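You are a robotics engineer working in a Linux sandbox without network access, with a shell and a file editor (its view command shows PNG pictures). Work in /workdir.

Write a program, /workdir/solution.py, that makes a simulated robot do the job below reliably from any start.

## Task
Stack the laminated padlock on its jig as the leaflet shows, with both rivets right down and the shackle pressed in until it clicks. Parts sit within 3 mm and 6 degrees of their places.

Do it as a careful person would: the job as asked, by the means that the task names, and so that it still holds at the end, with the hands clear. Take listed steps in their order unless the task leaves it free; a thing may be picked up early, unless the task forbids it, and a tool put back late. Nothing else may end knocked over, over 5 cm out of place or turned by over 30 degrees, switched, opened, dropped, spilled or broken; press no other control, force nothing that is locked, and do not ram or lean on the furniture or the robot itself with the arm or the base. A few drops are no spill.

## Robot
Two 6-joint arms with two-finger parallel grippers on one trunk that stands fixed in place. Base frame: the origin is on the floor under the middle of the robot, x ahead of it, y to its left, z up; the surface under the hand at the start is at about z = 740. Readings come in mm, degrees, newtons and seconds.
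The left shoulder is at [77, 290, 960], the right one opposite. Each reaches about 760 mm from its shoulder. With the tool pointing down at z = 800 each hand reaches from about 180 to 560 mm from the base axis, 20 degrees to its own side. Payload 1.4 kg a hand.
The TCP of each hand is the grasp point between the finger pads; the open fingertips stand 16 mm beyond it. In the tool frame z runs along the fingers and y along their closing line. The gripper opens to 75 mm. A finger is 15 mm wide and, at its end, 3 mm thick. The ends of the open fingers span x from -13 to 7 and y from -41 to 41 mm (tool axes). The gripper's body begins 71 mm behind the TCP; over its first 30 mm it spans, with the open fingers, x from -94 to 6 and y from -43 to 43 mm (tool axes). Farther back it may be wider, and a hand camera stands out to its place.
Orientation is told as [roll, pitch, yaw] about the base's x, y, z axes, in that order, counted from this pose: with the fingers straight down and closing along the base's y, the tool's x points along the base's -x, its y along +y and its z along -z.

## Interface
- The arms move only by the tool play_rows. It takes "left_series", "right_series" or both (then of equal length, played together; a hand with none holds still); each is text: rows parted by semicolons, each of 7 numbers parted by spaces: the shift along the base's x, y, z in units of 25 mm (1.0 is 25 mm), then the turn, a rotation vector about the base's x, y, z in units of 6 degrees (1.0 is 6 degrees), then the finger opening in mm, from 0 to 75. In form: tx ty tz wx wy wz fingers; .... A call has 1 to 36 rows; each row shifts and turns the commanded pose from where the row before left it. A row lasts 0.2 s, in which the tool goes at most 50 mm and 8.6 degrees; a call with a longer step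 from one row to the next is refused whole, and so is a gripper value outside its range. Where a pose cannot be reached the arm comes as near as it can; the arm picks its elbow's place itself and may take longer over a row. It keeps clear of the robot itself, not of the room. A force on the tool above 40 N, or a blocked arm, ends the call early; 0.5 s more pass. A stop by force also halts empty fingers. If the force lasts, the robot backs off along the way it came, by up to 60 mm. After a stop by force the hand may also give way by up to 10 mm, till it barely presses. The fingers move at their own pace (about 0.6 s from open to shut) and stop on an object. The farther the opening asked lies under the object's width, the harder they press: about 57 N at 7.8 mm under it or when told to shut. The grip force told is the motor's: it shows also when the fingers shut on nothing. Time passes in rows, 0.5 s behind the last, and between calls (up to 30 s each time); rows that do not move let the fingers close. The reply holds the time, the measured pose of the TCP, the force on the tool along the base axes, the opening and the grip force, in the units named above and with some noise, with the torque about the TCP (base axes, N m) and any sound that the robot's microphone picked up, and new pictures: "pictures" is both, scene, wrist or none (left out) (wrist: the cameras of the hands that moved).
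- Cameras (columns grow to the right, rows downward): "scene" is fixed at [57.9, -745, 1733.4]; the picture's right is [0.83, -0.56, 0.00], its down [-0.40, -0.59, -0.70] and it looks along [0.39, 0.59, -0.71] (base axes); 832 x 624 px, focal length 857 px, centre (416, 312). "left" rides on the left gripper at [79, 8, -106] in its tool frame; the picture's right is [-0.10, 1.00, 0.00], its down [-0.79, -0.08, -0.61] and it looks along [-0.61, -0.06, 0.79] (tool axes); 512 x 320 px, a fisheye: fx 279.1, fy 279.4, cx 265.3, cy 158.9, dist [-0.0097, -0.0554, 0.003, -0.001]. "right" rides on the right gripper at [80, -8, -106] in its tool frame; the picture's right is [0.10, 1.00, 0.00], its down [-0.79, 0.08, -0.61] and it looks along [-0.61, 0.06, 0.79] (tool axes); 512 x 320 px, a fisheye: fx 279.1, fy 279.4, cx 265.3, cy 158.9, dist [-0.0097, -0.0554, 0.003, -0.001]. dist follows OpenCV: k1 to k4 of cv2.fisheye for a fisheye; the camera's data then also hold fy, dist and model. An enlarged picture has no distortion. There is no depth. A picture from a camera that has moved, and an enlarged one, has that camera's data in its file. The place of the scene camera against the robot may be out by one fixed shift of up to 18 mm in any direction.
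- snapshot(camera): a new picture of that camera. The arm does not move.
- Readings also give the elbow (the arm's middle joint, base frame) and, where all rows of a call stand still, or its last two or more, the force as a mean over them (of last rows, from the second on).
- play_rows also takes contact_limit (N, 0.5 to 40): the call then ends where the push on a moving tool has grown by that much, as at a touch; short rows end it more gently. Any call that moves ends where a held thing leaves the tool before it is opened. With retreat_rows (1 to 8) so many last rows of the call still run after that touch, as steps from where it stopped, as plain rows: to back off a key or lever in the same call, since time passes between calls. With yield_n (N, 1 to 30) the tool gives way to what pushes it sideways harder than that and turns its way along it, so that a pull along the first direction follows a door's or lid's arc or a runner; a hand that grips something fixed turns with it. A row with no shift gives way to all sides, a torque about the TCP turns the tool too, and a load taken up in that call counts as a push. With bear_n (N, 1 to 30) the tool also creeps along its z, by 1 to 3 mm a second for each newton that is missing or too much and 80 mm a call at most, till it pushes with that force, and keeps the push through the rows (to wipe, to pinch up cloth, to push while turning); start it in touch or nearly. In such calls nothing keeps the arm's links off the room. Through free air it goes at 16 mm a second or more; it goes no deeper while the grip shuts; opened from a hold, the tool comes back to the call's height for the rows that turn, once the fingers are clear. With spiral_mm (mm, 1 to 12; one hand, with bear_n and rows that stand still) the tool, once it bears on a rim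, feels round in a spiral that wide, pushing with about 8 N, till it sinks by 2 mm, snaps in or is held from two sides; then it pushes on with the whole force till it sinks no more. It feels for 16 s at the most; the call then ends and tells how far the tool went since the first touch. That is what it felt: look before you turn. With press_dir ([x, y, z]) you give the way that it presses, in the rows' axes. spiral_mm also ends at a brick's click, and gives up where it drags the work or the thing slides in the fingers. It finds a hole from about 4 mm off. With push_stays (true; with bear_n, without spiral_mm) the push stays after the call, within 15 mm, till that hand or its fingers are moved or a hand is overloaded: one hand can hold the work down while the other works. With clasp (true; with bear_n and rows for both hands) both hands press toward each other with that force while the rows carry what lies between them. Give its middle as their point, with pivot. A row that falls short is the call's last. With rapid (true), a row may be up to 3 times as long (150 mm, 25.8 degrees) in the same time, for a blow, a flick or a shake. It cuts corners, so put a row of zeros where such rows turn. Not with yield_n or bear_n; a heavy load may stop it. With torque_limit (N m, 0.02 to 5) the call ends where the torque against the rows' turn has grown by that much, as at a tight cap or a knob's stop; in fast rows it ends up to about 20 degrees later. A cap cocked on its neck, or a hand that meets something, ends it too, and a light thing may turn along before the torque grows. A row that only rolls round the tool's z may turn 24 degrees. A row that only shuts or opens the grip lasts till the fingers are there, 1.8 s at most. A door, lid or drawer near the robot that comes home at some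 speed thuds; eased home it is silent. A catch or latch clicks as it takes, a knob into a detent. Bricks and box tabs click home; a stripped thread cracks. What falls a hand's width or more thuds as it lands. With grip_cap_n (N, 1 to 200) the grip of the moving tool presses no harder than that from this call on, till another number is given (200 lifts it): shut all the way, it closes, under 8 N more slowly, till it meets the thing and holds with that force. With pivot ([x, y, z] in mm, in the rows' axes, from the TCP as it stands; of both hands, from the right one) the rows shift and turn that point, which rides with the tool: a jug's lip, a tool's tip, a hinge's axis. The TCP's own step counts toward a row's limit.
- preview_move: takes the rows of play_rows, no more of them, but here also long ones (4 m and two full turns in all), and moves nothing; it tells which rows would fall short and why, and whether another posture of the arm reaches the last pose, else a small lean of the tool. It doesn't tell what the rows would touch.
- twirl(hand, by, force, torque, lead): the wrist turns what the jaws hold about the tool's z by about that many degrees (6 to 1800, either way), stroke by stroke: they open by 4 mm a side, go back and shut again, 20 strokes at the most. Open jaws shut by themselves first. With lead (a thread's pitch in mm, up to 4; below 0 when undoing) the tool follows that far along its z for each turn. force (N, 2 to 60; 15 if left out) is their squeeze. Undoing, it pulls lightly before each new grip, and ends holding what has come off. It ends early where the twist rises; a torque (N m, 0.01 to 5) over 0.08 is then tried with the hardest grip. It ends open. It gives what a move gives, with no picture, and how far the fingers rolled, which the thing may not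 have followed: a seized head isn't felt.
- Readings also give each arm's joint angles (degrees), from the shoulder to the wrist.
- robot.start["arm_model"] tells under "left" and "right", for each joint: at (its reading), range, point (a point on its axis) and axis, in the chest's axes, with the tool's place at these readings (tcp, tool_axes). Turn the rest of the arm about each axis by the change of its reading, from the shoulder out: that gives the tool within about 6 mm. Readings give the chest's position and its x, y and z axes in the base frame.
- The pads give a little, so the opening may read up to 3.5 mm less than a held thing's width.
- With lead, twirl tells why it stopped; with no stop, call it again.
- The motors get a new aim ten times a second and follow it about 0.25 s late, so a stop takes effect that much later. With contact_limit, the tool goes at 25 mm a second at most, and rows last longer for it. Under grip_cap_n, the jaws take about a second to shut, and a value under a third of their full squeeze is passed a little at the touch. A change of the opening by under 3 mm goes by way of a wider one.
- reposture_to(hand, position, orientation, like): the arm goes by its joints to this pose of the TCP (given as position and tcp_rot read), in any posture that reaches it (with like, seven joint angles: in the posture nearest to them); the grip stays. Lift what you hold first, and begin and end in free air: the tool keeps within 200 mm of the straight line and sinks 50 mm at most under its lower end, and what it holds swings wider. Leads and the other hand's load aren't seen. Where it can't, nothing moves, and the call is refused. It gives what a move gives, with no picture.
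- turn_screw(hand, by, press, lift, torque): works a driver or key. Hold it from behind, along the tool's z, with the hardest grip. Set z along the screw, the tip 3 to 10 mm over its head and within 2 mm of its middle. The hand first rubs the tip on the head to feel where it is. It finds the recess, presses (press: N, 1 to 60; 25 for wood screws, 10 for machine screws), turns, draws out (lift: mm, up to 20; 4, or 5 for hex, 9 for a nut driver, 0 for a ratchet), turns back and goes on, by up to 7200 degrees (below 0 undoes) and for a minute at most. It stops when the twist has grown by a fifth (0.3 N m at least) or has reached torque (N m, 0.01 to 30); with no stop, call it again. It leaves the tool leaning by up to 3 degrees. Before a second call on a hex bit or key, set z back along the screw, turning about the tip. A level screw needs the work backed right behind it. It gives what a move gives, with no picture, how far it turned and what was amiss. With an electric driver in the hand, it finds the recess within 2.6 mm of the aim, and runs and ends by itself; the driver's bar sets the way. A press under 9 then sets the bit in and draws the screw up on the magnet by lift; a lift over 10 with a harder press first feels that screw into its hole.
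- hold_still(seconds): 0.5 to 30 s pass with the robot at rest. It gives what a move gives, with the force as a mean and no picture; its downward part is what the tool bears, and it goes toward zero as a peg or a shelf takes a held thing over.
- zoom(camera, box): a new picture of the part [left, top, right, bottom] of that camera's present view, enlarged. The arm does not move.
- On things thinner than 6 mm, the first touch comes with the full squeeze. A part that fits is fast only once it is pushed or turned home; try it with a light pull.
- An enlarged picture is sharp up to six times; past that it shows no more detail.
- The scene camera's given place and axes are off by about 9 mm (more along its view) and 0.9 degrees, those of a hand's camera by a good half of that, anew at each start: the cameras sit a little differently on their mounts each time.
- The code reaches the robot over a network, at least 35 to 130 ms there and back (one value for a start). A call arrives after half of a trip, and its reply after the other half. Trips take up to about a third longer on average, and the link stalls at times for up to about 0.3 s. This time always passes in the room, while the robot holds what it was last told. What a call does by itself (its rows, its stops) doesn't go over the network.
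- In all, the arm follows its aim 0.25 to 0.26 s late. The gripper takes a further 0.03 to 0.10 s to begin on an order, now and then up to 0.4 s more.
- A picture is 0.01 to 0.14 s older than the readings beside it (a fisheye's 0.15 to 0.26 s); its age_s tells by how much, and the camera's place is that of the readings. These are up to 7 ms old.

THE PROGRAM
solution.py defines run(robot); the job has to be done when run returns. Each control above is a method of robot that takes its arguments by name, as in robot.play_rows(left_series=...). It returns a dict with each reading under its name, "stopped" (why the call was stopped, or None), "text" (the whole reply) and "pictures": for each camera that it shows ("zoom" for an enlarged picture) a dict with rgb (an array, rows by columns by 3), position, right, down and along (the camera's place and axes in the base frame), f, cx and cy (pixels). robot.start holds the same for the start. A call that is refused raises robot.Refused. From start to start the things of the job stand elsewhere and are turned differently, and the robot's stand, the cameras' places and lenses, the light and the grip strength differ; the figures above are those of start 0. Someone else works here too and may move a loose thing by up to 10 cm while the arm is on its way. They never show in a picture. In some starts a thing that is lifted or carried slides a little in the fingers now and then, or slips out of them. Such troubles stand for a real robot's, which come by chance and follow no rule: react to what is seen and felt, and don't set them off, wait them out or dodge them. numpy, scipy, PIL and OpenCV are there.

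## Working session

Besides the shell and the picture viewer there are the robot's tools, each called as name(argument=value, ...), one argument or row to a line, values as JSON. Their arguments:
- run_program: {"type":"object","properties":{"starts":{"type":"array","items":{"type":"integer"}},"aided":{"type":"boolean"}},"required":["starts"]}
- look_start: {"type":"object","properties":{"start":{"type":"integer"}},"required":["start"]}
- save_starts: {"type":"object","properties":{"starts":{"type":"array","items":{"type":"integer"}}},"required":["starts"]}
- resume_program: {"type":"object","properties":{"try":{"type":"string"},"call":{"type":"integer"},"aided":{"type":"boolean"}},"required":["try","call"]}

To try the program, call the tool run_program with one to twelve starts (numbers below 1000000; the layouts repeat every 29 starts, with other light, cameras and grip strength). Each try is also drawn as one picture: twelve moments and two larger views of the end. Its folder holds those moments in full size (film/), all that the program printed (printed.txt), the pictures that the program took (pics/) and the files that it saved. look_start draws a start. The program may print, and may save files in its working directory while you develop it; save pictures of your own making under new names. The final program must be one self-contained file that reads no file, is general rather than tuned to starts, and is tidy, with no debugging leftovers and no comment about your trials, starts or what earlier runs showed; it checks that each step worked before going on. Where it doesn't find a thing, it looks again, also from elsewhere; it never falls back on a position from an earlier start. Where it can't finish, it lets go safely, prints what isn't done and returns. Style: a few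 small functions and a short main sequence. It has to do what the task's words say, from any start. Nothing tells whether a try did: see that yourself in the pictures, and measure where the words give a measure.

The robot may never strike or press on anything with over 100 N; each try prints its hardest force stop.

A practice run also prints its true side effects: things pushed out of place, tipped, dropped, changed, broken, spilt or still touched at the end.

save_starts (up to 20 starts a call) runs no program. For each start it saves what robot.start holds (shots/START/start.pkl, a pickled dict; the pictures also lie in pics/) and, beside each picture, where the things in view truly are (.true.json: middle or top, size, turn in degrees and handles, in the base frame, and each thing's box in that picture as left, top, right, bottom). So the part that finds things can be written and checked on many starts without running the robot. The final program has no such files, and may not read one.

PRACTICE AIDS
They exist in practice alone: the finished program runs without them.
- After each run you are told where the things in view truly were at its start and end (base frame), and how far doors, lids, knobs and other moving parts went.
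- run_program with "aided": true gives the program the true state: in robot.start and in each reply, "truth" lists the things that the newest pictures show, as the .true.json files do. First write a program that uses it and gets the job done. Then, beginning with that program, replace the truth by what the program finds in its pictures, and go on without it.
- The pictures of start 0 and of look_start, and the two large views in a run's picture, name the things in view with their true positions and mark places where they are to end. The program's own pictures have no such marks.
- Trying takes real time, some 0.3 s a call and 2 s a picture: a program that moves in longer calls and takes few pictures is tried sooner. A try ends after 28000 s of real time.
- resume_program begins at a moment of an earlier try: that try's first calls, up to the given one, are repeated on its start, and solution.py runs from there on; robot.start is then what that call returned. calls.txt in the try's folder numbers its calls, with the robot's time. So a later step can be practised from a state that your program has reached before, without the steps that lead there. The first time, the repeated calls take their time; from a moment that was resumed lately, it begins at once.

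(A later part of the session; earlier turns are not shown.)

View /workdir/pics/m.png

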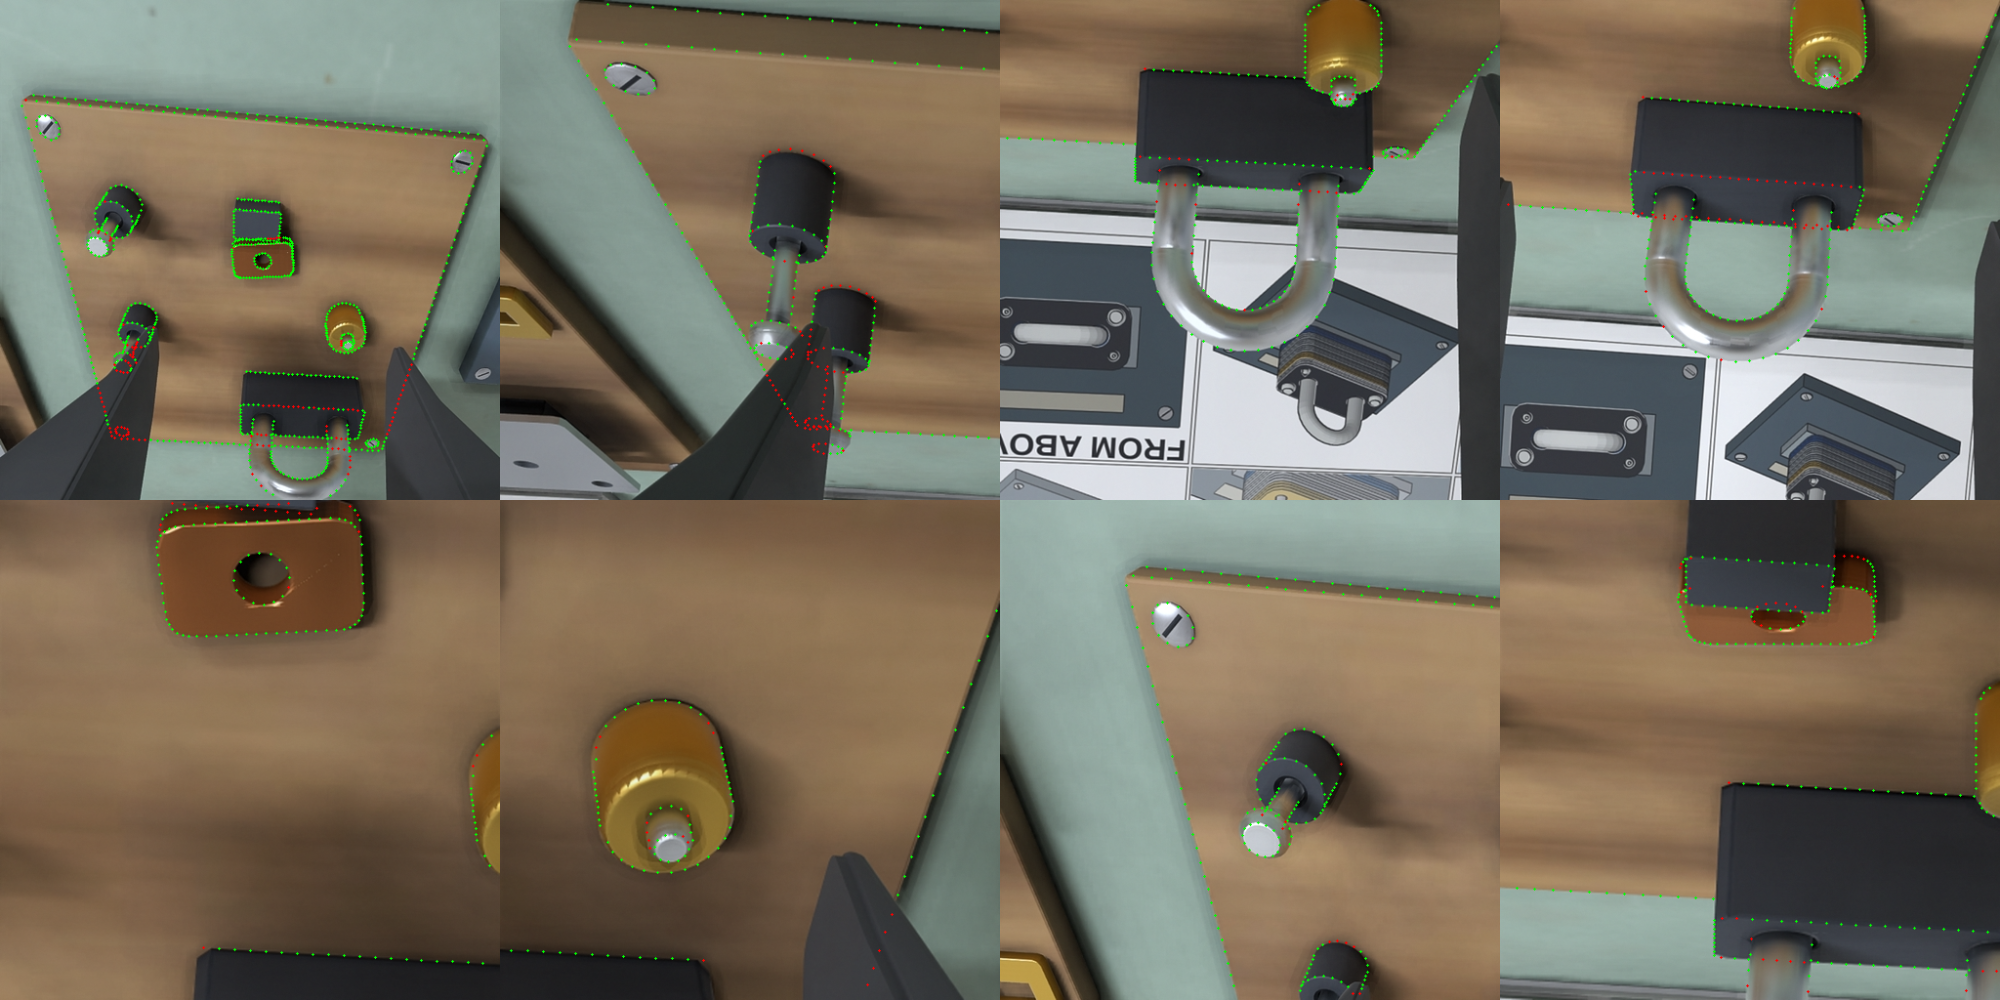

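```bash
cd /workdir && ls && ls dev runs && cat dev/p0_head.py dev/p1_geom.py dev/p2_fit.py
```

```text
an1.py
an2.py
an3.py
an4.py
an5.py
an6.py
an7.py
c1.py
c2.py
c3.pkl
c3.py
c4.pkl
c4.py
c5.py
c6.py
c7.py
calib.py
dev
kin.py
meas.py
mont.py
pics
plot.py
runs
shots
show.py
solution.py
start0
survey.py
dev:
base0.py
e1.py
e2.py
e3.py
e4.py
e5.py
e6.py
e7.py
e8.py
jbase.py
p0_head.py
p1_geom.py
p2_fit.py
p3_shapes.py
p4_hand.py

runs:
002_start1
004_start1
005_start1
006_start1
007_start1
008_start2
009_start2
009_start3
009_start4
009_start5
009_start6
009_start7
010_start10
010_start11
010_start12
010_start13
011_start10
011_start11
011_start12
012_start10
012_start12
013_start10
import itertools

import cv2
import numpy as np
from numpy.linalg import inv, norm
from scipy.spatial import ConvexHull
from scipy.spatial.transform import Rotation as Rot


DOWN = np.diag([-1., 1, -1])
JOINTS = [0, 1, 3, 4, 5, 6]
ROW_UNITS = np.array([25., 25, 25, 6, 6, 6])
# ---------------------------------------------------------------- geometry

def pose(p=(0, 0, 0), R=None):
    T = np.eye(4)
    T[:3, 3] = p
    if R is not None:
        T[:3, :3] = R
    return T


def turn(axis, degrees):
    return Rot.from_euler(axis, degrees, degrees=True).as_matrix()


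def apply(T, P):
    return np.asarray(P, float) @ T[:3, :3].T + T[:3, 3]


def unit(v):
    return v / (np.linalg.norm(v, axis=-1, keepdims=True) + 1e-12)


def nudge(T, step):
    """T shifted (mm) and turned (degrees) about its own axes."""
    return T @ pose(step[:3], Rot.from_rotvec(step[3:], degrees=True).as_matrix())


def between(A, B):
    """The step that nudges A onto B."""
    D = inv(A) @ B
    return np.r_[D[:3, 3], Rot.from_matrix(D[:3, :3]).as_rotvec(degrees=True)]


def moved(T, step):
    """T shifted (mm) and turned (degrees) about the room's axes, through its own origin."""
    return pose(T[:3, 3] + step[:3], Rot.from_rotvec(step[3:], degrees=True).as_matrix() @ T[:3, :3])


def offset(A, B):
    """The step that moves A onto B."""
    return np.r_[B[:3, 3] - A[:3, 3], Rot.from_matrix(B[:3, :3] @ A[:3, :3].T).as_rotvec(degrees=True)]


def tool_at(p, yaw=0., lean=0., roll=0.):
    """The tool at p, turned by yaw, its fingers leaning forward and sideways from straight down."""
    return pose(p, turn('z', yaw) @ turn('x', roll) @ turn('y', -lean) @ DOWN)


def yaw_of(T):
    return np.degrees(np.arctan2(-T[0, 1], T[1, 1]))


def tilt_of(T):
    return np.degrees(np.arccos(min(1, abs(T[2, 2]))))


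def rectangle(hx, hy, corner=0., at=(0, 0)):
    """Outline of a rectangle, anticlockwise, with rounded corners."""
    arc = np.radians([0, 30, 60, 90] if corner else [0])
    return np.vstack([np.c_[sx * (hx - corner) + corner * np.cos(arc + k * np.pi / 2),
                            sy * (hy - corner) + corner * np.sin(arc + k * np.pi / 2)]
                      for k, (sx, sy) in enumerate([(1, 1), (-1, 1), (-1, -1), (1, -1)])]) + at


def disc(r, at=(0, 0), n=12):
    a = np.arange(n) * 2 * np.pi / n
    return r * np.c_[np.cos(a), np.sin(a)] + at


def lifted(outline, z):
    return np.c_[outline, np.full(len(outline), float(z))]


class Solid:
    """A convex body, kept as its corners and its bounding planes."""

    def __init__(self, corners, planes=None):
        self.corners = np.asarray(corners, float)
        self.planes = np.unique(ConvexHull(corners).equations.round(6), axis=0) if planes is None else planes

    def at(self, T):
        return Solid(apply(T, self.corners), self.planes @ inv(T))

    def gap(self, P):
        return (P @ self.planes[:, :3].T + self.planes[:, 3]).max(1)

    def hides(self, eye, P, margin):
        """Which points lie behind the body, grown by margin, as seen from eye."""
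        a = self.planes[:, :3] @ eye + self.planes[:, 3] - margin
        b = (P - eye) @ self.planes[:, :3].T
        t = -a / np.where(np.abs(b) < 1e-9, 1e-9, b)
        enter, leave = np.where(b < 0, t, 0).max(1), np.where(b < 0, np.inf, t).min(1)
        clear = 1 - (2 * max(margin, 0) + 1) / np.linalg.norm(P - eye, axis=1)
        return (enter < leave) & (enter < clear)


def prism(outline, z0, z1):
    return Solid(np.vstack([lifted(outline, z0), lifted(outline, z1)]))


# Edge samples are rows of: point (3), direction (3), weight.

def lines(A, B, step=2., weight=1.):
    rows = [np.zeros((0, 7))]
    for a, b in zip(np.atleast_2d(A), np.atleast_2d(B)):
        n = int(np.linalg.norm(b - a) / step + .93) or 1
        P = a + (np.arange(n)[:, None] + .5) / n * (b - a)
        rows.append(np.c_[P, np.tile(unit(b - a), (n, 1)), np.full(n, weight)])
    return np.vstack(rows)


def loop(outline, z, step=2., weight=1.):
    P = lifted(outline, z)
    return lines(P, np.roll(P, -1, 0), step, weight)


def ring(r, at, z, n=16, weight=1.):
    u = disc(1, n=n)
    return np.c_[lifted(r * u + at, z), -u[:, 1], u[:, 0], np.zeros(n), np.full(n, weight)]


def facing(edges, eye):
    """Which samples of an anticlockwise level loop have their outer side toward eye."""
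    sight = eye - edges[:, :3]
    return edges[:, 4] * sight[:, 0] - edges[:, 3] * sight[:, 1] > 0


def rod(axis, r, eye, weight=1.):
    """Both contours of a round bar along a row of points."""
    along = unit(np.gradient(axis, axis=0))
    side = unit(np.cross(along, axis - eye)) * r
    return np.vstack([np.c_[axis + s * side, along, np.full(len(axis), weight)] for s in (1, -1)])


def upright(at, z0, z1, n):
    return np.linspace([*at, z0], [*at, z1], n)
# ---------------------------------------------------------------- fitting shapes to pictures

def camera_of(picture):
    axes = np.c_[picture['right'], picture['down'], picture['along']]
    return pose(picture['position'], Rot.from_matrix(axes).as_matrix())


class View:
    """An undistorted picture. T is the camera's pose, blockers are solids that stand in the way."""

    def __init__(self, picture):
        self.T = camera_of(picture)
        self.f, self.centre = picture['f'], np.array([picture['cx'], picture['cy']]) - .5
        self.rgb = np.asarray(picture['rgb'])[..., :3]
        self.size = np.array(self.rgb.shape[1::-1])
        self.image = cv2.GaussianBlur(np.log(self.rgb.astype(np.float32) + 25), (0, 0), .7)
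        self.blockers = []

    def pixels(self, P):
        C = apply(inv(self.T), P)
        return C[..., :2] / np.maximum(C[..., 2:], 1) * self.f + self.centre

    def rays(self, uv):
        uv = np.atleast_2d(uv)
        return np.c_[(uv - self.centre) / self.f, np.ones(len(uv))] @ self.T[:3, :3].T

    def on_level(self, uv, z):
        d = self.rays(uv)
        return self.T[:3, 3] + d * (z - self.T[2, 3]) / d[:, 2:]

    def sees(self, P):
        uv = self.pixels(P)
        ok = ((uv > 3) & (uv < self.size - 4)).all(1)
        for solid, margin in self.blockers:
            ok &= ~solid.hides(self.T[:3, 3], P, margin)
        return ok

    def sample(self, uv, image=None):
        uv = uv.astype(np.float32)
        return cv2.remap(self.image if image is None else image, uv[..., 0], uv[..., 1],
                         cv2.INTER_LINEAR, borderMode=cv2.BORDER_REPLICATE)

    def edges_of(self, shape, T):
        """The samples of a shape that this view can see."""
        edges = shape(apply(inv(T), self.T[:3, 3]))
        return edges[self.sees(apply(T, edges[:, :3]))]

    def project(self, edges, T):
        uv = self.pixels(apply(T, edges[:, :3]))
        along = unit(self.pixels(apply(T, edges[:, :3] + .1 * edges[:, 3:6])) - uv)
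        return uv, along[:, ::-1] * [1, -1]

    def match(self, uv, normal, spread):
        """For each sample, the offset along its normal to the likeliest edge, and that edge's strength."""
        offsets = np.arange(-int(2.5 * spread) - 3, int(2.5 * spread) + 4.)
        grid = uv[:, None] + offsets[:, None] * normal[:, None]
        side = normal[:, None, ::-1] * [1.3, -1.3]
        colour = (self.sample(grid - side) + self.sample(grid) + self.sample(grid + side)) / 3
        change = colour[:, 2:] - colour[:, :-2]
        tint = change - change.mean(2, keepdims=True)
        g = np.sqrt((change ** 2).mean(2) + 6 * (tint ** 2).mean(2))
        before, here, after = g[:, :-2], g[:, 1:-1], g[:, 2:]
        offsets = offsets[2:-2] + (after - before) / (2 * np.maximum(2 * here - before - after, 1e-6))
        strength = here ** 2 / (here ** 2 + .07 ** 2) * ((here >= before) & (here > after))
        best = (strength * here ** .3 * np.exp(-.5 * np.clip(offsets / spread, -9, 9) ** 2)).argmax(1)
        rows = np.arange(len(uv))
        return np.clip(offsets[rows, best], -99, 99), strength[rows, best]


def fit(views, shape, T, give, spreads=(4, 3, 2, 1.5, 1, 1), anchor=None):
    """Moves T till the shape's edges lie on edges of the pictures; gives the pose and a score of 0 to 1.

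    give is how far each of its shifts (mm) and turns (degrees) may be from the anchor pose."""
    anchor = T if anchor is None else anchor
    stiff = 1 / np.maximum(np.asarray(give, float), 1e-3) ** 2
    for spread in spreads:
        J, d, w = [], [], []
        for view in views:
            edges = view.edges_of(shape, T)
            if len(edges) < 4:
                continue
            uv, normal = view.project(edges, T)
            offset, strength = view.match(uv, normal, spread)
            M = inv(view.T) @ T
            C = apply(M, edges[:, :3])
            push = np.c_[normal, -(normal * C[:, :2]).sum(1) / C[:, 2]] * view.f / C[:, 2:] @ M[:3, :3]
            J.append(np.c_[push, np.radians(np.cross(edges[:, :3], push))])
            d.append(offset)
            w.append(strength * edges[:, 6])
        if not J:
            return T, 0.
        J, d, w = np.vstack(J), np.concatenate(d), np.concatenate(w)
        step, away = np.zeros(6), between(anchor, T)
        for scale in np.array([1.5, 1, .7, .5, .5]) * spread:
            trust = w / (1 + ((d - J @ step) / scale) ** 2) ** 2 / (1 + .5 * spread ** 2)
            step = np.linalg.solve(J.T * trust @ J + np.diag(stiff), J.T @ (trust * d) - stiff * away)
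        T = nudge(T, step)
    return T, score(views, shape, T)


def score(views, shape, T):
    """The share of the shape's visible edges that lie on edges of the pictures."""
    found, total = 0, 8
    for view in views:
        edges = view.edges_of(shape, T)
        if len(edges):
            offset, strength = view.match(*view.project(edges, T), 1.)
            found += edges[:, 6] @ (strength * np.exp(-.5 * (offset / .9) ** 2))
            total += edges[:, 6].sum()
    return found / total
```

```bash
cd /workdir && cat dev/p3_shapes.py dev/p4_hand.py dev/e8.py calib.py c7.py kin.py show.py
```

```text
# ---------------------------------------------------------------- what things look like
# A shape is a function that gives the edge samples which can be seen from a point, all in the thing's own axes.

def joined(*shapes):
    return lambda eye: np.vstack([shape(eye) if callable(shape) else shape for shape in shapes])


def placed(shape, T):
    def edges(eye):
        rows = shape(apply(inv(T), eye))
        return np.c_[apply(T, rows[:, :3]), rows[:, 3:6] @ T[:3, :3].T, rows[:, 6]]
    return edges


def behind(shape, solids, margin=-.4):
    def edges(eye):
        rows = shape(eye)
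        for solid in solids:
            rows = rows[~solid.hides(eye, rows[:, :3], margin)]
        return rows
    return edges


def front(edges):
    return lambda eye: edges[facing(edges, eye)]


def block(outline, z0, z1, step=2.):
    return joined(loop(outline, z1, step), front(loop(outline, z0, step)))


def shaft(r, at, z0, z1, n=10):
    return lambda eye: rod(upright(at, z0, z1, n), r, eye)


def can(r, at, z0, z1):
    return joined(ring(r, at, z1, 20), front(ring(r, at, z0, 20)), shaft(r, at, z0 + 1, z1 - 1, 8))


def board(hx, hy, thickness):
    screws = [ring(3.5, at, .9, 12) for at in rectangle(hx - 6.8, hy - 6.8)]
    return joined(block(rectangle(hx, hy), -thickness, 0, 3.), *screws)


def plate(*holes):
    return joined(block(PLATE, 0, 5), *[ring(2.43, at, 5, 12) for at in rectangle(9.5, 25)], *holes)


def fingers(opening):
    def one(side):
        def line(a, b, n):
            a, b = [np.array([x, side * (opening / 2 + y), z]) for x, y, z in (a, b)]
            return lines(a, b, norm(b - a) / n)
        return np.vstack([line((6, 2.99, 14.5), (6.2, 7.52, -11.4), 16), line((6.2, 7.52, -11.4), (6.5, 19.3, -40), 20),
                          line((6, 1.1, 16), (6, 2.1, 16), 3), line((4, 0, 15.8), (-4.5, 0, 15.8), 5),
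                          line((-5.9, 0, 15.8), (-29.2, 0, -15), 24)])
    return joined(one(1), one(-1))


PLATE = rectangle(16.5, 32, 7)
PINS = [(9.5, 25), (-9.5, -25)]
PEDESTAL = 6.2
JIG = joined(board(43.8, 57.8, 9.1), block(rectangle(15, 36), 0, PEDESTAL), loop(rectangle(4.6, 31.3, at=(33.5, 0)), 0),
             *[shaft(2, at, 10, 38, 12) for at in PINS])


# ---------------------------------------------------------------- the arms

class Hand:
    """One arm. read is the tool's pose as the motors tell it, aim the pose last commanded."""

    def __init__(self, robot, side):
        self.robot, self.side, self.model = robot, side, robot.start['arm_model'][side]
        self.lens = robot.start['pictures'][side]
        self.note(robot.start)
        self.aim, self.grip = self.read, 75
        self.mount = inv(self.read) @ camera_of(self.lens)

    def note(self, reply):
        self.reply, self.opening = reply, reply[self.side + '_opening']
        self.joints = np.array(reply[self.side + '_joint angles'], float)
        self.read = pose(reply[self.side + '_position'], turn('xyz', reply[self.side + '_tcp_rot']) @ DOWN)

    def chain(self, joints):
        """The tool's pose at these joint angles, and its Jacobian in mm and degrees."""
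        model, T, axes = self.model, pose(self.reply['chest position']), []
        for i in JOINTS:
            axis, point = unit(np.array(model['axis'][i], float)), np.array(model['point'][i], float)
            axes.append((T[:3, :3] @ axis, apply(T, point)))
            R = Rot.from_rotvec(axis * (joints[i] - model['at'][i]), degrees=True).as_matrix()
            T = T @ pose(point - R @ point, R)
        T = T @ pose(model['tcp'], Rot.from_matrix(np.transpose(model['tool_axes'])).as_matrix())
        return T, np.array([[*np.radians(np.cross(axis, T[:3, 3] - point)), *axis] for axis, point in axes]).T

    def play(self, poses, **options):
        rows = []
        for T in poses:
            rows.append(' '.join(f'{v:.5f}' for v in [*offset(self.aim, T) / ROW_UNITS, self.grip]))
            self.aim = T
        self.note(self.robot.play_rows(**{self.side + '_series': ';'.join(rows)}, **options))

    def glide(self, goal, pace=20.):
        step = offset(self.aim, goal)
        n = int(min(35, max(norm(step[:3]) / pace, norm(step[3:]) / 5) + 1))
        self.play([moved(self.aim, step * (k + 1) / n) for k in range(n)])

    def zoom(self, points):
        """An enlarged picture that covers these points, given in the camera's axes."""
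        radial = norm(points[:, :2], axis=1, keepdims=True) + 1e-9
        angle = np.arctan2(radial, points[:, 2:])
        bent = angle * np.polyval([*self.lens['dist'][::-1], 1], angle ** 2)
        uv = self.lens['f'] * bent * points[:, :2] / radial + [self.lens['cx'], self.lens['cy']]
        middle, half = (uv.min(0) + uv.max(0)) / 2, np.maximum(np.ptp(uv, axis=0) / 2, 40)
        middle = np.clip(middle, 20, [492, 300])
        box = np.r_[np.maximum(middle - half, 0), np.minimum(middle + half, [512, 320])]
        return self.robot.zoom(camera=self.side, box=[int(v) for v in box])['pictures']['zoom']

import pickle
np.set_printoptions(precision=2,suppress=True,linewidth=200,floatmode='fixed')
def run(robot):
    L,R=Hand(robot,'left'),Hand(robot,'right'); D=[]
    H,lean=R,20
    L.glide(tool_at([330,260,925]))
    H.glide(tool_at([500,-45,880],0,lean)); H.glide(tool_at([500,-45,845],0,lean)); base=H.aim
    for ax,amp in ((2,.3),(0,.3),(1,.3),(3,.03),(4,.03),(5,.03),(2,2),(0,1.5),(1,1.5),(4,.3)):
        E=[]
        for k in range(7):
            H.play([moved(base,np.eye(6)[ax]*amp*(i%2)) for i in range(1,5)]+[base]); E.append(offset(base,H.read))
        print(ax,amp,np.diff(E,axis=0)[1:].std(0),E[-1])
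    for ax in (0,1,2):
        for c in np.r_[np.arange(0,12),np.arange(12,-12,-1),np.arange(-12,1)]*(.3 if ax<2 else 1):
            T=moved(base,np.eye(6)[ax]*c); H.play([T,T]); D.append((ax,c,offset(base,H.read),H.reply['t']))
    pickle.dump(D,open('d.pkl','wb'))
import pickle,sys
for f in ('p0_head','p1_geom','p2_fit'): exec(open(f'dev/{f}.py').read())
from show import mont
from scipy.optimize import least_squares
np.set_printoptions(precision=2,suppress=True,linewidth=200)
DBG=0
def draw(v,items,txt=''):
    im=np.ascontiguousarray(v.rgb.copy())
    for shape,T in items:
        e=v.edges_of(shape,T)
        if not len(e): continue
        uv,n=v.project(e,T); o,s=v.match(uv,n,1.)
        for p,oo,ss in zip(uv,o,s):
            q=np.round(p).astype(int); im[q[1]:q[1]+1,q[0]-1:q[0]+2]=im[q[1]-1:q[1]+2,q[0]:q[0]+1]=(0,255,0) if ss*np.exp(-.5*(oo/.9)**2)>.3 else (255,0,0)
    cv2.putText(im,txt,(4,14),0,.5,(255,255,0)); return im
def multistart(views,shape,T,give,rng,n,size):
    best=None
    for k in range(n):
        T1,s=fit(views,shape,nudge(T,rng.normal(size=6)*size*(k>0)),give,(16,12,8,6,4,3,2,1.5,1,1),anchor=T)
        if best is None or s>best[1]: best=(T1,s)
    return best
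def bundle(items,P,free,rounds=(3,2,1.5,1,1,1)):
    nf=len(free); N=nf+6*len(items)
    for sp in rounds:
        Js=[np.eye(N)*np.r_[[.5]*nf,[1e-2]*(N-nf)]]; rs=[np.zeros(N)]
        for j,(v,mk,T,pf) in enumerate(items):
            eye=apply(inv(T),v.T[:3,3]); e=mk(P)(eye); ok=v.sees(apply(T,e[:,:3])); uv,n=v.project(e[ok],T); o,s=v.match(uv,n,sp); w=np.sqrt(s*e[ok,6])
            J=np.zeros((len(uv),N))
            for i,k in enumerate(free):
                e2=mk({**P,k:P[k]+1e-4})(eye)
                if len(e2)==len(e): J[:,i]=((v.pixels(apply(T,e2[ok,:3]))-uv)*n).sum(1)/1e-4
            for i in range(6): J[:,nf+6*j+i]=((v.pixels(apply(nudge(T,np.eye(6)[i]*1e-4*pf),e[ok,:3]))-uv)*n).sum(1)/1e-4
            Js.append(J*w[:,None]); rs.append(-o*w)
        J=np.vstack(Js); r0=np.concatenate(rs); d=np.zeros(N)
        for k in range(8):
            w=1/(1+((r0+J@d)/(sp*.7))**2)**2; w[:N]=1; d=-np.linalg.solve(J.T*w@J,J.T@(w*r0))
        P.update({k:P[k]+d[i] for i,k in enumerate(free)})
        for j,it in enumerate(items): it[2]=nudge(it[2],d[nf+6*j:][:6]*it[3])
    print({k:round(float(P[k]),2) for k in free})
exec(open('calib.py').read()); exec(open('dev/p3_shapes.py').read())
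L=pickle.load(open('runs/008_start2/log.pkl','rb')); rng=np.random.default_rng(0)
def tray(P):
    sol=[prism(disc(6.2,(x,-48)),0,14.3) for x in (-50,-2)]+[prism(rectangle(5,8,at=(-50,0)),0,9.8),prism(rectangle(10,28,at=(36.5,24.3)),0,21.6),prism(disc(8,(P['cx'],P['cy'])),0,15)]
    e=[block(rectangle(P['hx'],P['hy']),-P['th'],0,3.3)]+[ring(3.5,c,.9,12) for c in rectangle(P['sx'],P['sy'])]+[can(P['tr'],(x,P['ty']),0,P['tz']) for x in (P['tx'],P['tx']+48)]
    e+=[block(rectangle(P['rw'],P['rl'],at=(P['rx'],P['ry'])),0,P['rz'],1.3),block(rectangle(P['kw'],P['kl'],at=(P['kx'],P['ky'])),0,P['kz'],2.3)]
    c=(P['cx'],P['cy']); back=lambda E:(lambda eye:E[~facing(E,eye)])
    cyl=[shaft(P['cr'],c,2,13,10),front(ring(P['cb'],c,P['cbz'],28)),back(ring(P['ct'],c,P['ctz'],28)),ring(P['st'],c,P['stz'],12),shaft(P['sr'],c,16,19,3),front(ring(P['sr'],c,15,12))]
    T=pose([P['bx'],P['by'],0],turn('z',P['byaw'])); bar=placed(joined(block(rectangle(P['bw'],P['bl'],P['bc']),0,P['bz'],1.2),ring(P['bh'],(0,0),P['bz'],16)),T)
    riv=[]
    for c in ((P['v1x'],P['v1y']),(P['v2x'],P['v2y'])): riv+=[ring(P['hr2'],c,P['hz2'],14),front(ring(P['hr'],c,P['hz'],18)),shaft(P['rr'],c,16,27,8)]
    a=np.linspace(0,np.pi,22); ax=np.vstack([upright((0,17),23,P['sh']-2,8),np.c_[0*a,17*np.cos(a),P['sh']+17*np.sin(a)],upright((0,-17),P['sh']-2,23,8)])
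    S=pose([P['shx'],P['shy'],0],turn('xyz',[P['s1'],P['s2'],P['s3']]))
    return behind(joined(*e,*cyl,bar,*riv,placed(lambda eye:rod(ax,P['shr'],eye),S)),sol,-.8)
P=dict(hx=80,hy=75,th=6.5,sx=73.2,sy=68.2,tx=-50,ty=-48,tr=6.2,tz=14.3,rx=-50,ry=0,rw=5,rl=8,rz=9.8,kx=36.5,ky=24.3,kw=10,kl=28,kz=21.6,
 cx=-9,cy=38.7,cr=8,cb=7.8,cbz=.5,ct=7.8,ctz=14.3,st=2,stz=20,sr=2.5,bx=-33.8,by=2.7,byaw=7.3,bw=7,bl=11.5,bc=2,bz=5,bh=3,v1x=-50,v1y=-48,v2x=-2,v2y=-48,hr2=3.1,hz2=34,hr=4.1,hz=30.6,rr=2,
 sh=43,shx=36,shy=24,s1=0,s2=0,s3=0,shr=4.85)
_,Ts=pickle.load(open('c4.pkl','rb')); items=[]
for i,k in ((0,0),(1,1),(2,2),(7,5),(8,6),(9,7)):
    v=View(L[i]['pic']); T,s=multistart([v],tray(P),Ts[k],[20]*3+[2]*3,rng,8,[3,3,4,.5,.5,.5]); print(i,s,between(pose(),T)); items.append([v,tray,T,1])
bundle(items,P,['cx','cy','bx','by','byaw','v1x','v1y','v2x','v2y','shx','shy','s1','s2','s3'],(6,5,4,3,2))
for i,k in ((3,2),(4,2),(5,2),(6,3)): items.append([View(L[i]['pic']),tray,items[k][2],1])
bundle(items,P,[k for k in P if k not in ('tx','ty')],(4,3,2,2,1.5,1,1))
for v,m,T,_ in items: print(round(score([v],m(P),T),2),end=' ')
mont([draw(v,[(m(P),T)]) for v,m,T,_ in items[2:]],4,size=500)
import numpy as np, pickle
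from scipy.spatial.transform import Rotation as Rot
from scipy.optimize import least_squares
R0=np.diag([-1.,1,-1])
def fk(model,q,chest=np.array([0,0,960.])):
    p=np.array(model['tcp'],float); R=np.array(model['tool_axes']).T
    for i in range(6,-1,-1):
        a=np.array(model['axis'][i])
        if not a.any(): continue
        Q=Rot.from_rotvec(a/np.linalg.norm(a)*np.radians(q[i]-model['at'][i])).as_matrix()
        c=np.array(model['point'][i]); p=c+Q@(p-c); R=Q@R
    return p+chest,R
def ik(model,p,R,q0=None):
    idx=[0,1,3,4,5,6]
    q=np.array(model['at'] if q0 is None else q0,float)
    lo=np.array(model['range'])[idx,0]; hi=np.array(model['range'])[idx,1]
    def f(x):
        q[idx]=x; pp,RR=fk(model,q)
        return np.r_[pp-p,200*Rot.from_matrix(RR@R.T).as_rotvec()]
    s=least_squares(f,np.clip(q[idx],lo+1e-3,hi-1e-3),bounds=(lo,hi)); q[idx]=s.x
    return q.copy(),np.linalg.norm(s.fun)
def ori(yaw,pitch):
    return Rot.from_euler('z',yaw,degrees=True).as_matrix()@Rot.from_euler('y',-pitch,degrees=True).as_matrix()@R0
if __name__=='__main__':
    d=pickle.load(open('shots/0/start.pkl','rb')); M=d['arm_model']
    np.set_printoptions(precision=0,suppress=True,linewidth=200)
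    p=d['pictures']['scene']
    for side,pts in (('left',[(590,65,776),(590,65,830),(590,166,776),(462,70,776),(462,166,776),(500,-45,776),(500,-45,830)]),('right',[(500,-45,776),(500,-45,850),(562,-184,830),(562,-184,880),(574,-247,764),(476,-160,764),(476,-255,800)])):
      for yaw,pitch in ((0,0),(0,15),(0,25),(0,35),(90,0),(90,-15),(90,-25),(90,-35),(-90,0),(-90,20),(-90,-15),(-90,-25)):
        print(side,yaw,pitch,' | '.join(f"{q[[3,4,5,6]]}{'' if e<1 else ' X%d'%e}" for q,e in (ik(M[side],np.array(P),ori(yaw,pitch)) for P in pts)))
import sys,pickle,numpy as np,cv2
def mont(ims,cols,name='pics/m.png',size=512):
    out=[]
    for im in ims:
        s=size/max(im.shape[:2]); im=cv2.resize(im,None,fx=s,fy=s,interpolation=cv2.INTER_AREA if s<1 else cv2.INTER_LINEAR) if s!=1 else im
        c=np.zeros((size,size,3),np.uint8); c[:im.shape[0],:im.shape[1]]=im[:size,:size]; out.append(c)
    while len(out)%cols: out.append(np.zeros_like(out[0]))
    cv2.imwrite(name,np.vstack([np.hstack(out[i:i+cols]) for i in range(0,len(out),cols)])[...,::-1])
if __name__=='__main__':
    L=pickle.load(open(sys.argv[1]+'/log.pkl','rb'))
    if len(sys.argv)==2: print([(i,l['tag'],int(l['pic']['f'])) for i,l in enumerate(L)]); sys.exit()
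    ims=[]
    for i in sys.argv[3:]:
        im=L[int(i)]['pic']['rgb'].copy(); cv2.putText(im,f"{i} {L[int(i)]['tag']}",(4,14),0,.5,(255,255,0)); ims.append(im)
    mont(ims,int(sys.argv[2]))
```

View /workdir/start0/pics/000_scene.png

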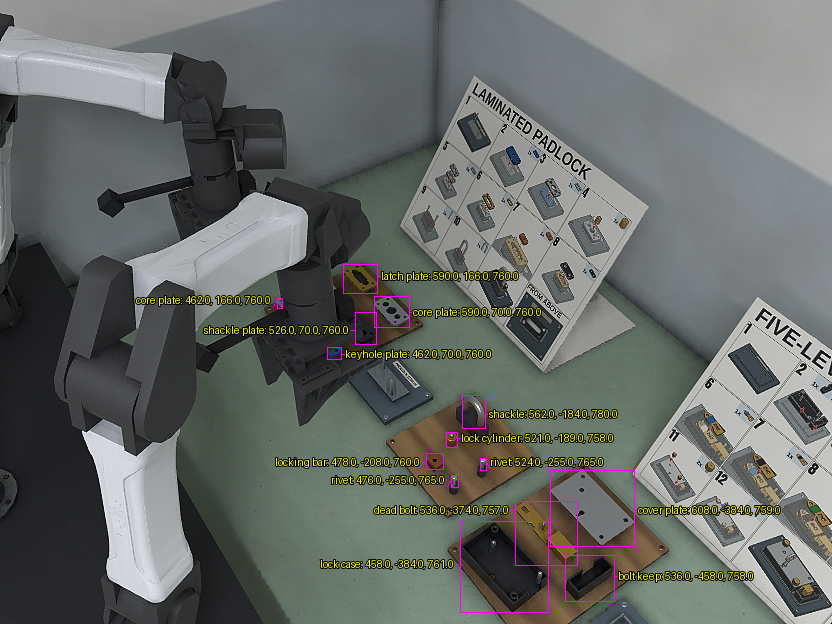

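```bash
cd /workdir && python show.py runs/008_start2 && python show.py runs/011_start10 && python show.py runs/008_start2 4 0 1 2 8 10 12 15 16 17 20 22 23 && cat dev/e7.py dev/e6.py | head -120; python - <<'E'
import json
d=json.load(open('shots/0/pics/000_scene.true.json'))
print(json.dumps(d)[:3000])
E
```

```text
[(0, 'trayR', 509), (1, 'trayR', 459), (2, 'trayR', 481), (3, 'cyl', 1606), (4, 'bar', 1676), (5, 'rivet', 864), (6, 'cyl', 1764), (7, 'rivet', 1125), (8, 'shackle', 1146), (9, 'shackle', 974), (10, 'jig', 447), (11, 'jig', 476), (12, 'jig', 440), (13, 'jig', 585), (14, 'jig', 1223), (15, 'trayL', 434), (16, 'trayL', 372), (17, 'keyhole', 785), (18, 'splate', 1035), (19, 'core', 713), (20, 'core', 955), (21, 'latch', 760), (22, 'splate', 620), (23, 'jig', 773), (24, 'fingR', 706), (25, 'fingRs', 6992), (26, 'fingR', 706), (27, 'fingR', 1341), (28, 'fingR', 1910), (29, 'self75', 551), (30, 'self50', 551), (31, 'self25', 551), (32, 'self0', 551), (33, 'self75', 552), (34, 'self50', 552), (35, 'self25', 552), (36, 'self0', 552)]
[(0, 'self', 415), (1, 'tip', 1293), (2, 'tip', 1369), (3, 'self', 413), (4, 'tip', 1387), (5, 'tip', 1258), (6, 'survey', 320), (7, 'survey', 299), (8, 'jig', 555), (9, 'jig', 1019), (10, 'jig', 1389), (11, 'jig', 1584), (12, 'jig', 1649), (13, 'jig', 1689), (14, 'jig', 1723), (15, 'jig', 1723), (16, 'jig', 1746), (17, 'jig', 1755), (18, 'jig', 1743), (19, 'jig', 1720), (20, 'jig', 1586), (21, 'jig', 1489), (22, 'jig', 1472), (23, 'jig', 1560), (24, 'jig', 1641), (25, 'jig', 1629), (26, 'jig', 1611), (27, 'jig', 1530), (28, 'jig', 527), (29, 'jig', 500), (30, 'jig', 501), (31, 'jig', 517), (32, 'jig', 516), (33, 'jig', 508), (34, 'jig', 517), (35, 'jig', 530), (36, 'jig', 518), (37, 'jig', 550), (38, 'jig', 588), (39, 'jig', 600), (40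, 'jig', 566), (41, 'jig', 567), (42, 'jig', 549), (43, 'jig', 530), (44, 'jig', 520), (45, 'jig', 483), (46, 'jig', 449), (47, 'jig', 440)]

import pickle
def run(robot):
    L,R=Hand(robot,'left'),Hand(robot,'right'); rng=np.random.default_rng(0); D=[]
    H,lean=(L,35) if int(robot.start['left_position'][0]*10)%2 else (R,20)
    O=R if H is L else L
    O.glide(tool_at([330,260 if O is L else -260,925]))
    H.glide(tool_at([500,-45,880],0,lean)); H.glide(tool_at([500,-45,845],0,lean)); base=H.aim
    d=np.array([.1,.85,.45,.4,.3,.2]); de=np.array([.1,.15,.25,.25,.2,.1])
    for amp in (.02,.05,.1,.2,.5):
        for k in range(8):
            H.play([moved(base,np.array([0,0,amp*(i%2),0,0,0])) for i in range(1,5)]+[base]); D.append(dict(v=f'j{amp}',e=offset(H.read,base)))
    for v in 'ACDFG':
        bias=np.zeros(6); rng=np.random.default_rng(1)
        for t in range(10):
            goal=moved(base,rng.uniform(-1,1,6)*[4,4,4,.7,.7,.7]); E=[]
            for k in range(9):
                e=offset(H.read,goal); _,J=H.chain(H.joints); eq=np.linalg.solve(J,e); a0=H.aim
                if v=='A': aim=moved(H.aim,e*[.7,.7,1,.7,.7,.7]) if k else moved(goal,bias)
                if v=='D':
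                    if k: bias+=.4*np.clip(e,-2,2)
                    aim=moved(goal,bias+np.clip(e*[.3,.2,1,.3,.3,.3],-3,3))
                if v in 'CF':
                    if k: bias+=.35*np.clip(eq,-.3,.3)
                    aim=moved(goal,J@(bias+.8*d*np.tanh(eq/de)))
                if v=='G':
                    if k: bias+=.3*np.clip(e,-2,2)
                    aim=moved(goal,bias)
                if v=='F': st=offset(a0,aim); H.play([moved(a0,st*(i+1)/3) for i in range(3)]+[aim])
                elif v=='G': H.play([moved(aim,np.array([0,0,.5*(i%2),0,0,0])) for i in range(5)]+[aim])
                else: H.play([aim,aim])
                E.append(offset(H.read,goal))
            D.append(dict(v=v,e=np.array(E),bias=bias.copy()))
    pickle.dump(D,open('d.pkl','wb')); print(H.side)
    H.glide(tool_at([420,-45,880],0,10)); H.glide(tool_at([400,-45,800],0,10))
    T=[]
    for k in range(14):
        H.glide(moved(H.aim,np.array([0,0,-8,0,0,0]))); T.append((H.aim[2,3],H.read[2,3].round(1),H.read[0,3].round(1),H.reply[H.side+'_wrist_force'][2]))
        if H.reply['stopped'] or T[-1][3]>22: break
    print([tuple(round(float(x),1) for x in t) for t in T])
    for k in range(3): H.glide(moved(H.aim,np.array([0,0,25,0,0,0]))); print(offset(H.aim,H.read).round(1))
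    H.glide(tool_at([400,-45,785],0,10)); H.play([moved(H.aim,np.array([0,0,-4*k,0,0,0])) for k in range(1,16)],contact_limit=14)
    print(H.reply['stopped'],H.reply['text'][:330],H.read[:3,3],H.aim[:3,3])
    H.aim=H.read
    for k in range(3): H.glide(moved(H.aim,np.array([0,0,25,0,0,0]))); print(offset(H.aim,H.read).round(1))

import pickle
LOG=[]
def shot(H,pts,tag):
    p=H.zoom(apply(inv(H.read@H.mount),np.array(pts,float))); LOG.append(dict(tag=tag,pic=p,read=H.read,aim=H.aim,q=H.joints,side=H.side,g=H.opening))
def box(c,hx,hy): return lifted(rectangle(hx,hy,at=c[:2]),c[2])
def run(robot):
    L,R=Hand(robot,'left'),Hand(robot,'right'); rng=np.random.default_rng(0); D=[]
    for H in (L,R):
        shot(H,apply(H.read,[[6,y,z] for y in (-65,65) for z in (-30,30)]),'self')
        for s in (1,-1): shot(H,apply(H.read,[[6,s*40+y,z] for y in (-20,20) for z in (-15,30)]),'tip')
    L.glide(tool_at([450,60,925])); L.play([L.aim]); shot(L,box([526,50,750],130,200),'survey')
    L.glide(tool_at([400,220,925]))
    R.glide(tool_at([460,-140,915])); R.play([R.aim]); shot(R,box([520,-140,750],120,190),'survey')
    R.glide(tool_at([400,-260,925]))
    for H,lean in ((L,35),(R,20)):
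        home=H.aim
        H.glide(tool_at([500,-45,860],0,lean)); H.glide(tool_at([500,-45,835],0,lean)); base=H.aim
        d=np.array([.4,1.3,1.,.7,.6,.5])
        for k in range(160):
            _,J=H.chain(H.joints); before=H.read
            u=d*rng.uniform(-1,1,6)*1.3+np.clip(np.linalg.solve(J,offset(H.read,base))*.25,-d*.5,d*.5)
            prev=np.linalg.solve(J,offset(H.read,H.aim))
            H.play([moved(H.read,J@u)]); D.append(dict(side=H.side,u=u,prev=prev,dq=np.linalg.solve(J,offset(before,H.read)),J=J,F=H.reply[H.side+'_wrist_force'],read=H.read))
            if k%8==0: shot(H,box([505,-45,755],50,68),'jig')
        H.glide(tool_at([500,-45,880],0,lean)); H.glide(home)
    pickle.dump(LOG,open('log.pkl','wb')); pickle.dump((D,robot.start['arm_model']),open('d.pkl','wb'))
{"time_s": 0.0, "things": [{"name": "keyhole plate", "centre": [462.0, 70.0, 760.0], "size": [64.0, 33.0, 5.0], "yaw": -90.0, "tilt": 0, "foot_top_z": [758.0, 763.0], "box": [327, 347, 341, 359]}, {"name": "core plate", "centre": [462.0, 166.0, 760.0], "size": [64.0, 33.0, 5.0], "yaw": -90.0, "tilt": 0, "foot_top_z": [758.0, 763.0], "box": [277, 298, 282, 308]}, {"name": "core plate", "centre": [590.0, 70.0, 760.0], "size": [64.0, 33.0, 5.0], "yaw": -90.0, "tilt": 0, "foot_top_z": [758.0, 763.0], "box": [374, 296, 409, 327]}, {"name": "core plate", "centre": [526.0, 166.0, 760.0], "size": [64.0, 33.0, 5.0], "yaw": -90.0, "tilt": 0, "foot_top_z": [758.0, 763.0]}, {"name": "latch plate", "centre": [590.0, 166.0, 760.0], "size": [64.0, 33.0, 5.0], "yaw": -90.0, "tilt": 0, "foot_top_z": [758.0, 763.0], "box": [343, 264, 377, 293]}, {"name": "shackle plate", "centre": [526.0, 70.0, 760.0], "size": [64.0, 33.0, 5.0], "yaw": -90.0, "tilt": 0, "foot_top_z": [758.0, 763.0], "box": [355, 312, 376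, 344]}, {"name": "lock cylinder", "centre": [521.0, -189.0, 758.0], "size": [16.0, 16.0, 20.0], "yaw": -115.0, "tilt": 0, "foot_top_z": [748.0, 768.0], "box": [446, 432, 457, 447]}, {"name": "locking bar", "centre": [478.0, -208.0, 760.0], "size": [23.0, 14.0, 5.0], "yaw": -86.0, "tilt": 0, "foot_top_z": [758.0, 763.0], "box": [426, 453, 443, 469]}, {"name": "rivet", "centre": [476.0, -255.0, 765.0], "size": [8.0, 8.0, 34.0], "yaw": -90.0, "tilt": 0, "foot_top_z": [748.0, 782.0], "box": [451, 475, 458, 487]}, {"name": "rivet", "centre": [524.0, -255.0, 765.0], "size": [8.0, 8.0, 34.0], "yaw": -90.0, "tilt": 0, "foot_top_z": [748.0, 782.0], "box": [480, 458, 486, 470]}, {"name": "shackle", "centre": [562.0, -184.0, 780.0], "size": [44.0, 10.0, 65.0], "yaw": -90.0, "tilt": 3, "foot_top_z": [746.0, 813.0], "box": [462, 395, 485, 428]}, {"name": "lock case", "centre": [458.0, -384.0, 761.0], "size": [100.0, 60.0, 26.0], "yaw": -86.0, "tilt": 0, "foot_top_z": [748.0, 774.0], "box": [460, 521, 548, 612]}, {"name": "dead bolt", "centre": [536.0, -374.0, 757.0], "size": [100.0, 20.0, 18.0], "yaw": -90.0, "tilt": 0, "foot_top_z": [748.0, 766.0], "box": [515, 501, 577, 565]}, {"name": "cover plate", "centre": [608.0, -384.0, 759.0], "size": [100.0, 60.0, 2.0], "yaw": -90.0, "tilt": 0, "foot_top_z": [758.0, 760.0], "box": [550, 470, 634, 546]}, {"name": "bolt keep", "centre": [536.0, -458.0, 758.0], "size": [22.0, 60.0, 21.0], "yaw": -90.0, "tilt": 0, "foot_top_z": [748.0, 769.0], "box": [565, 555, 614, 601]}]}
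```

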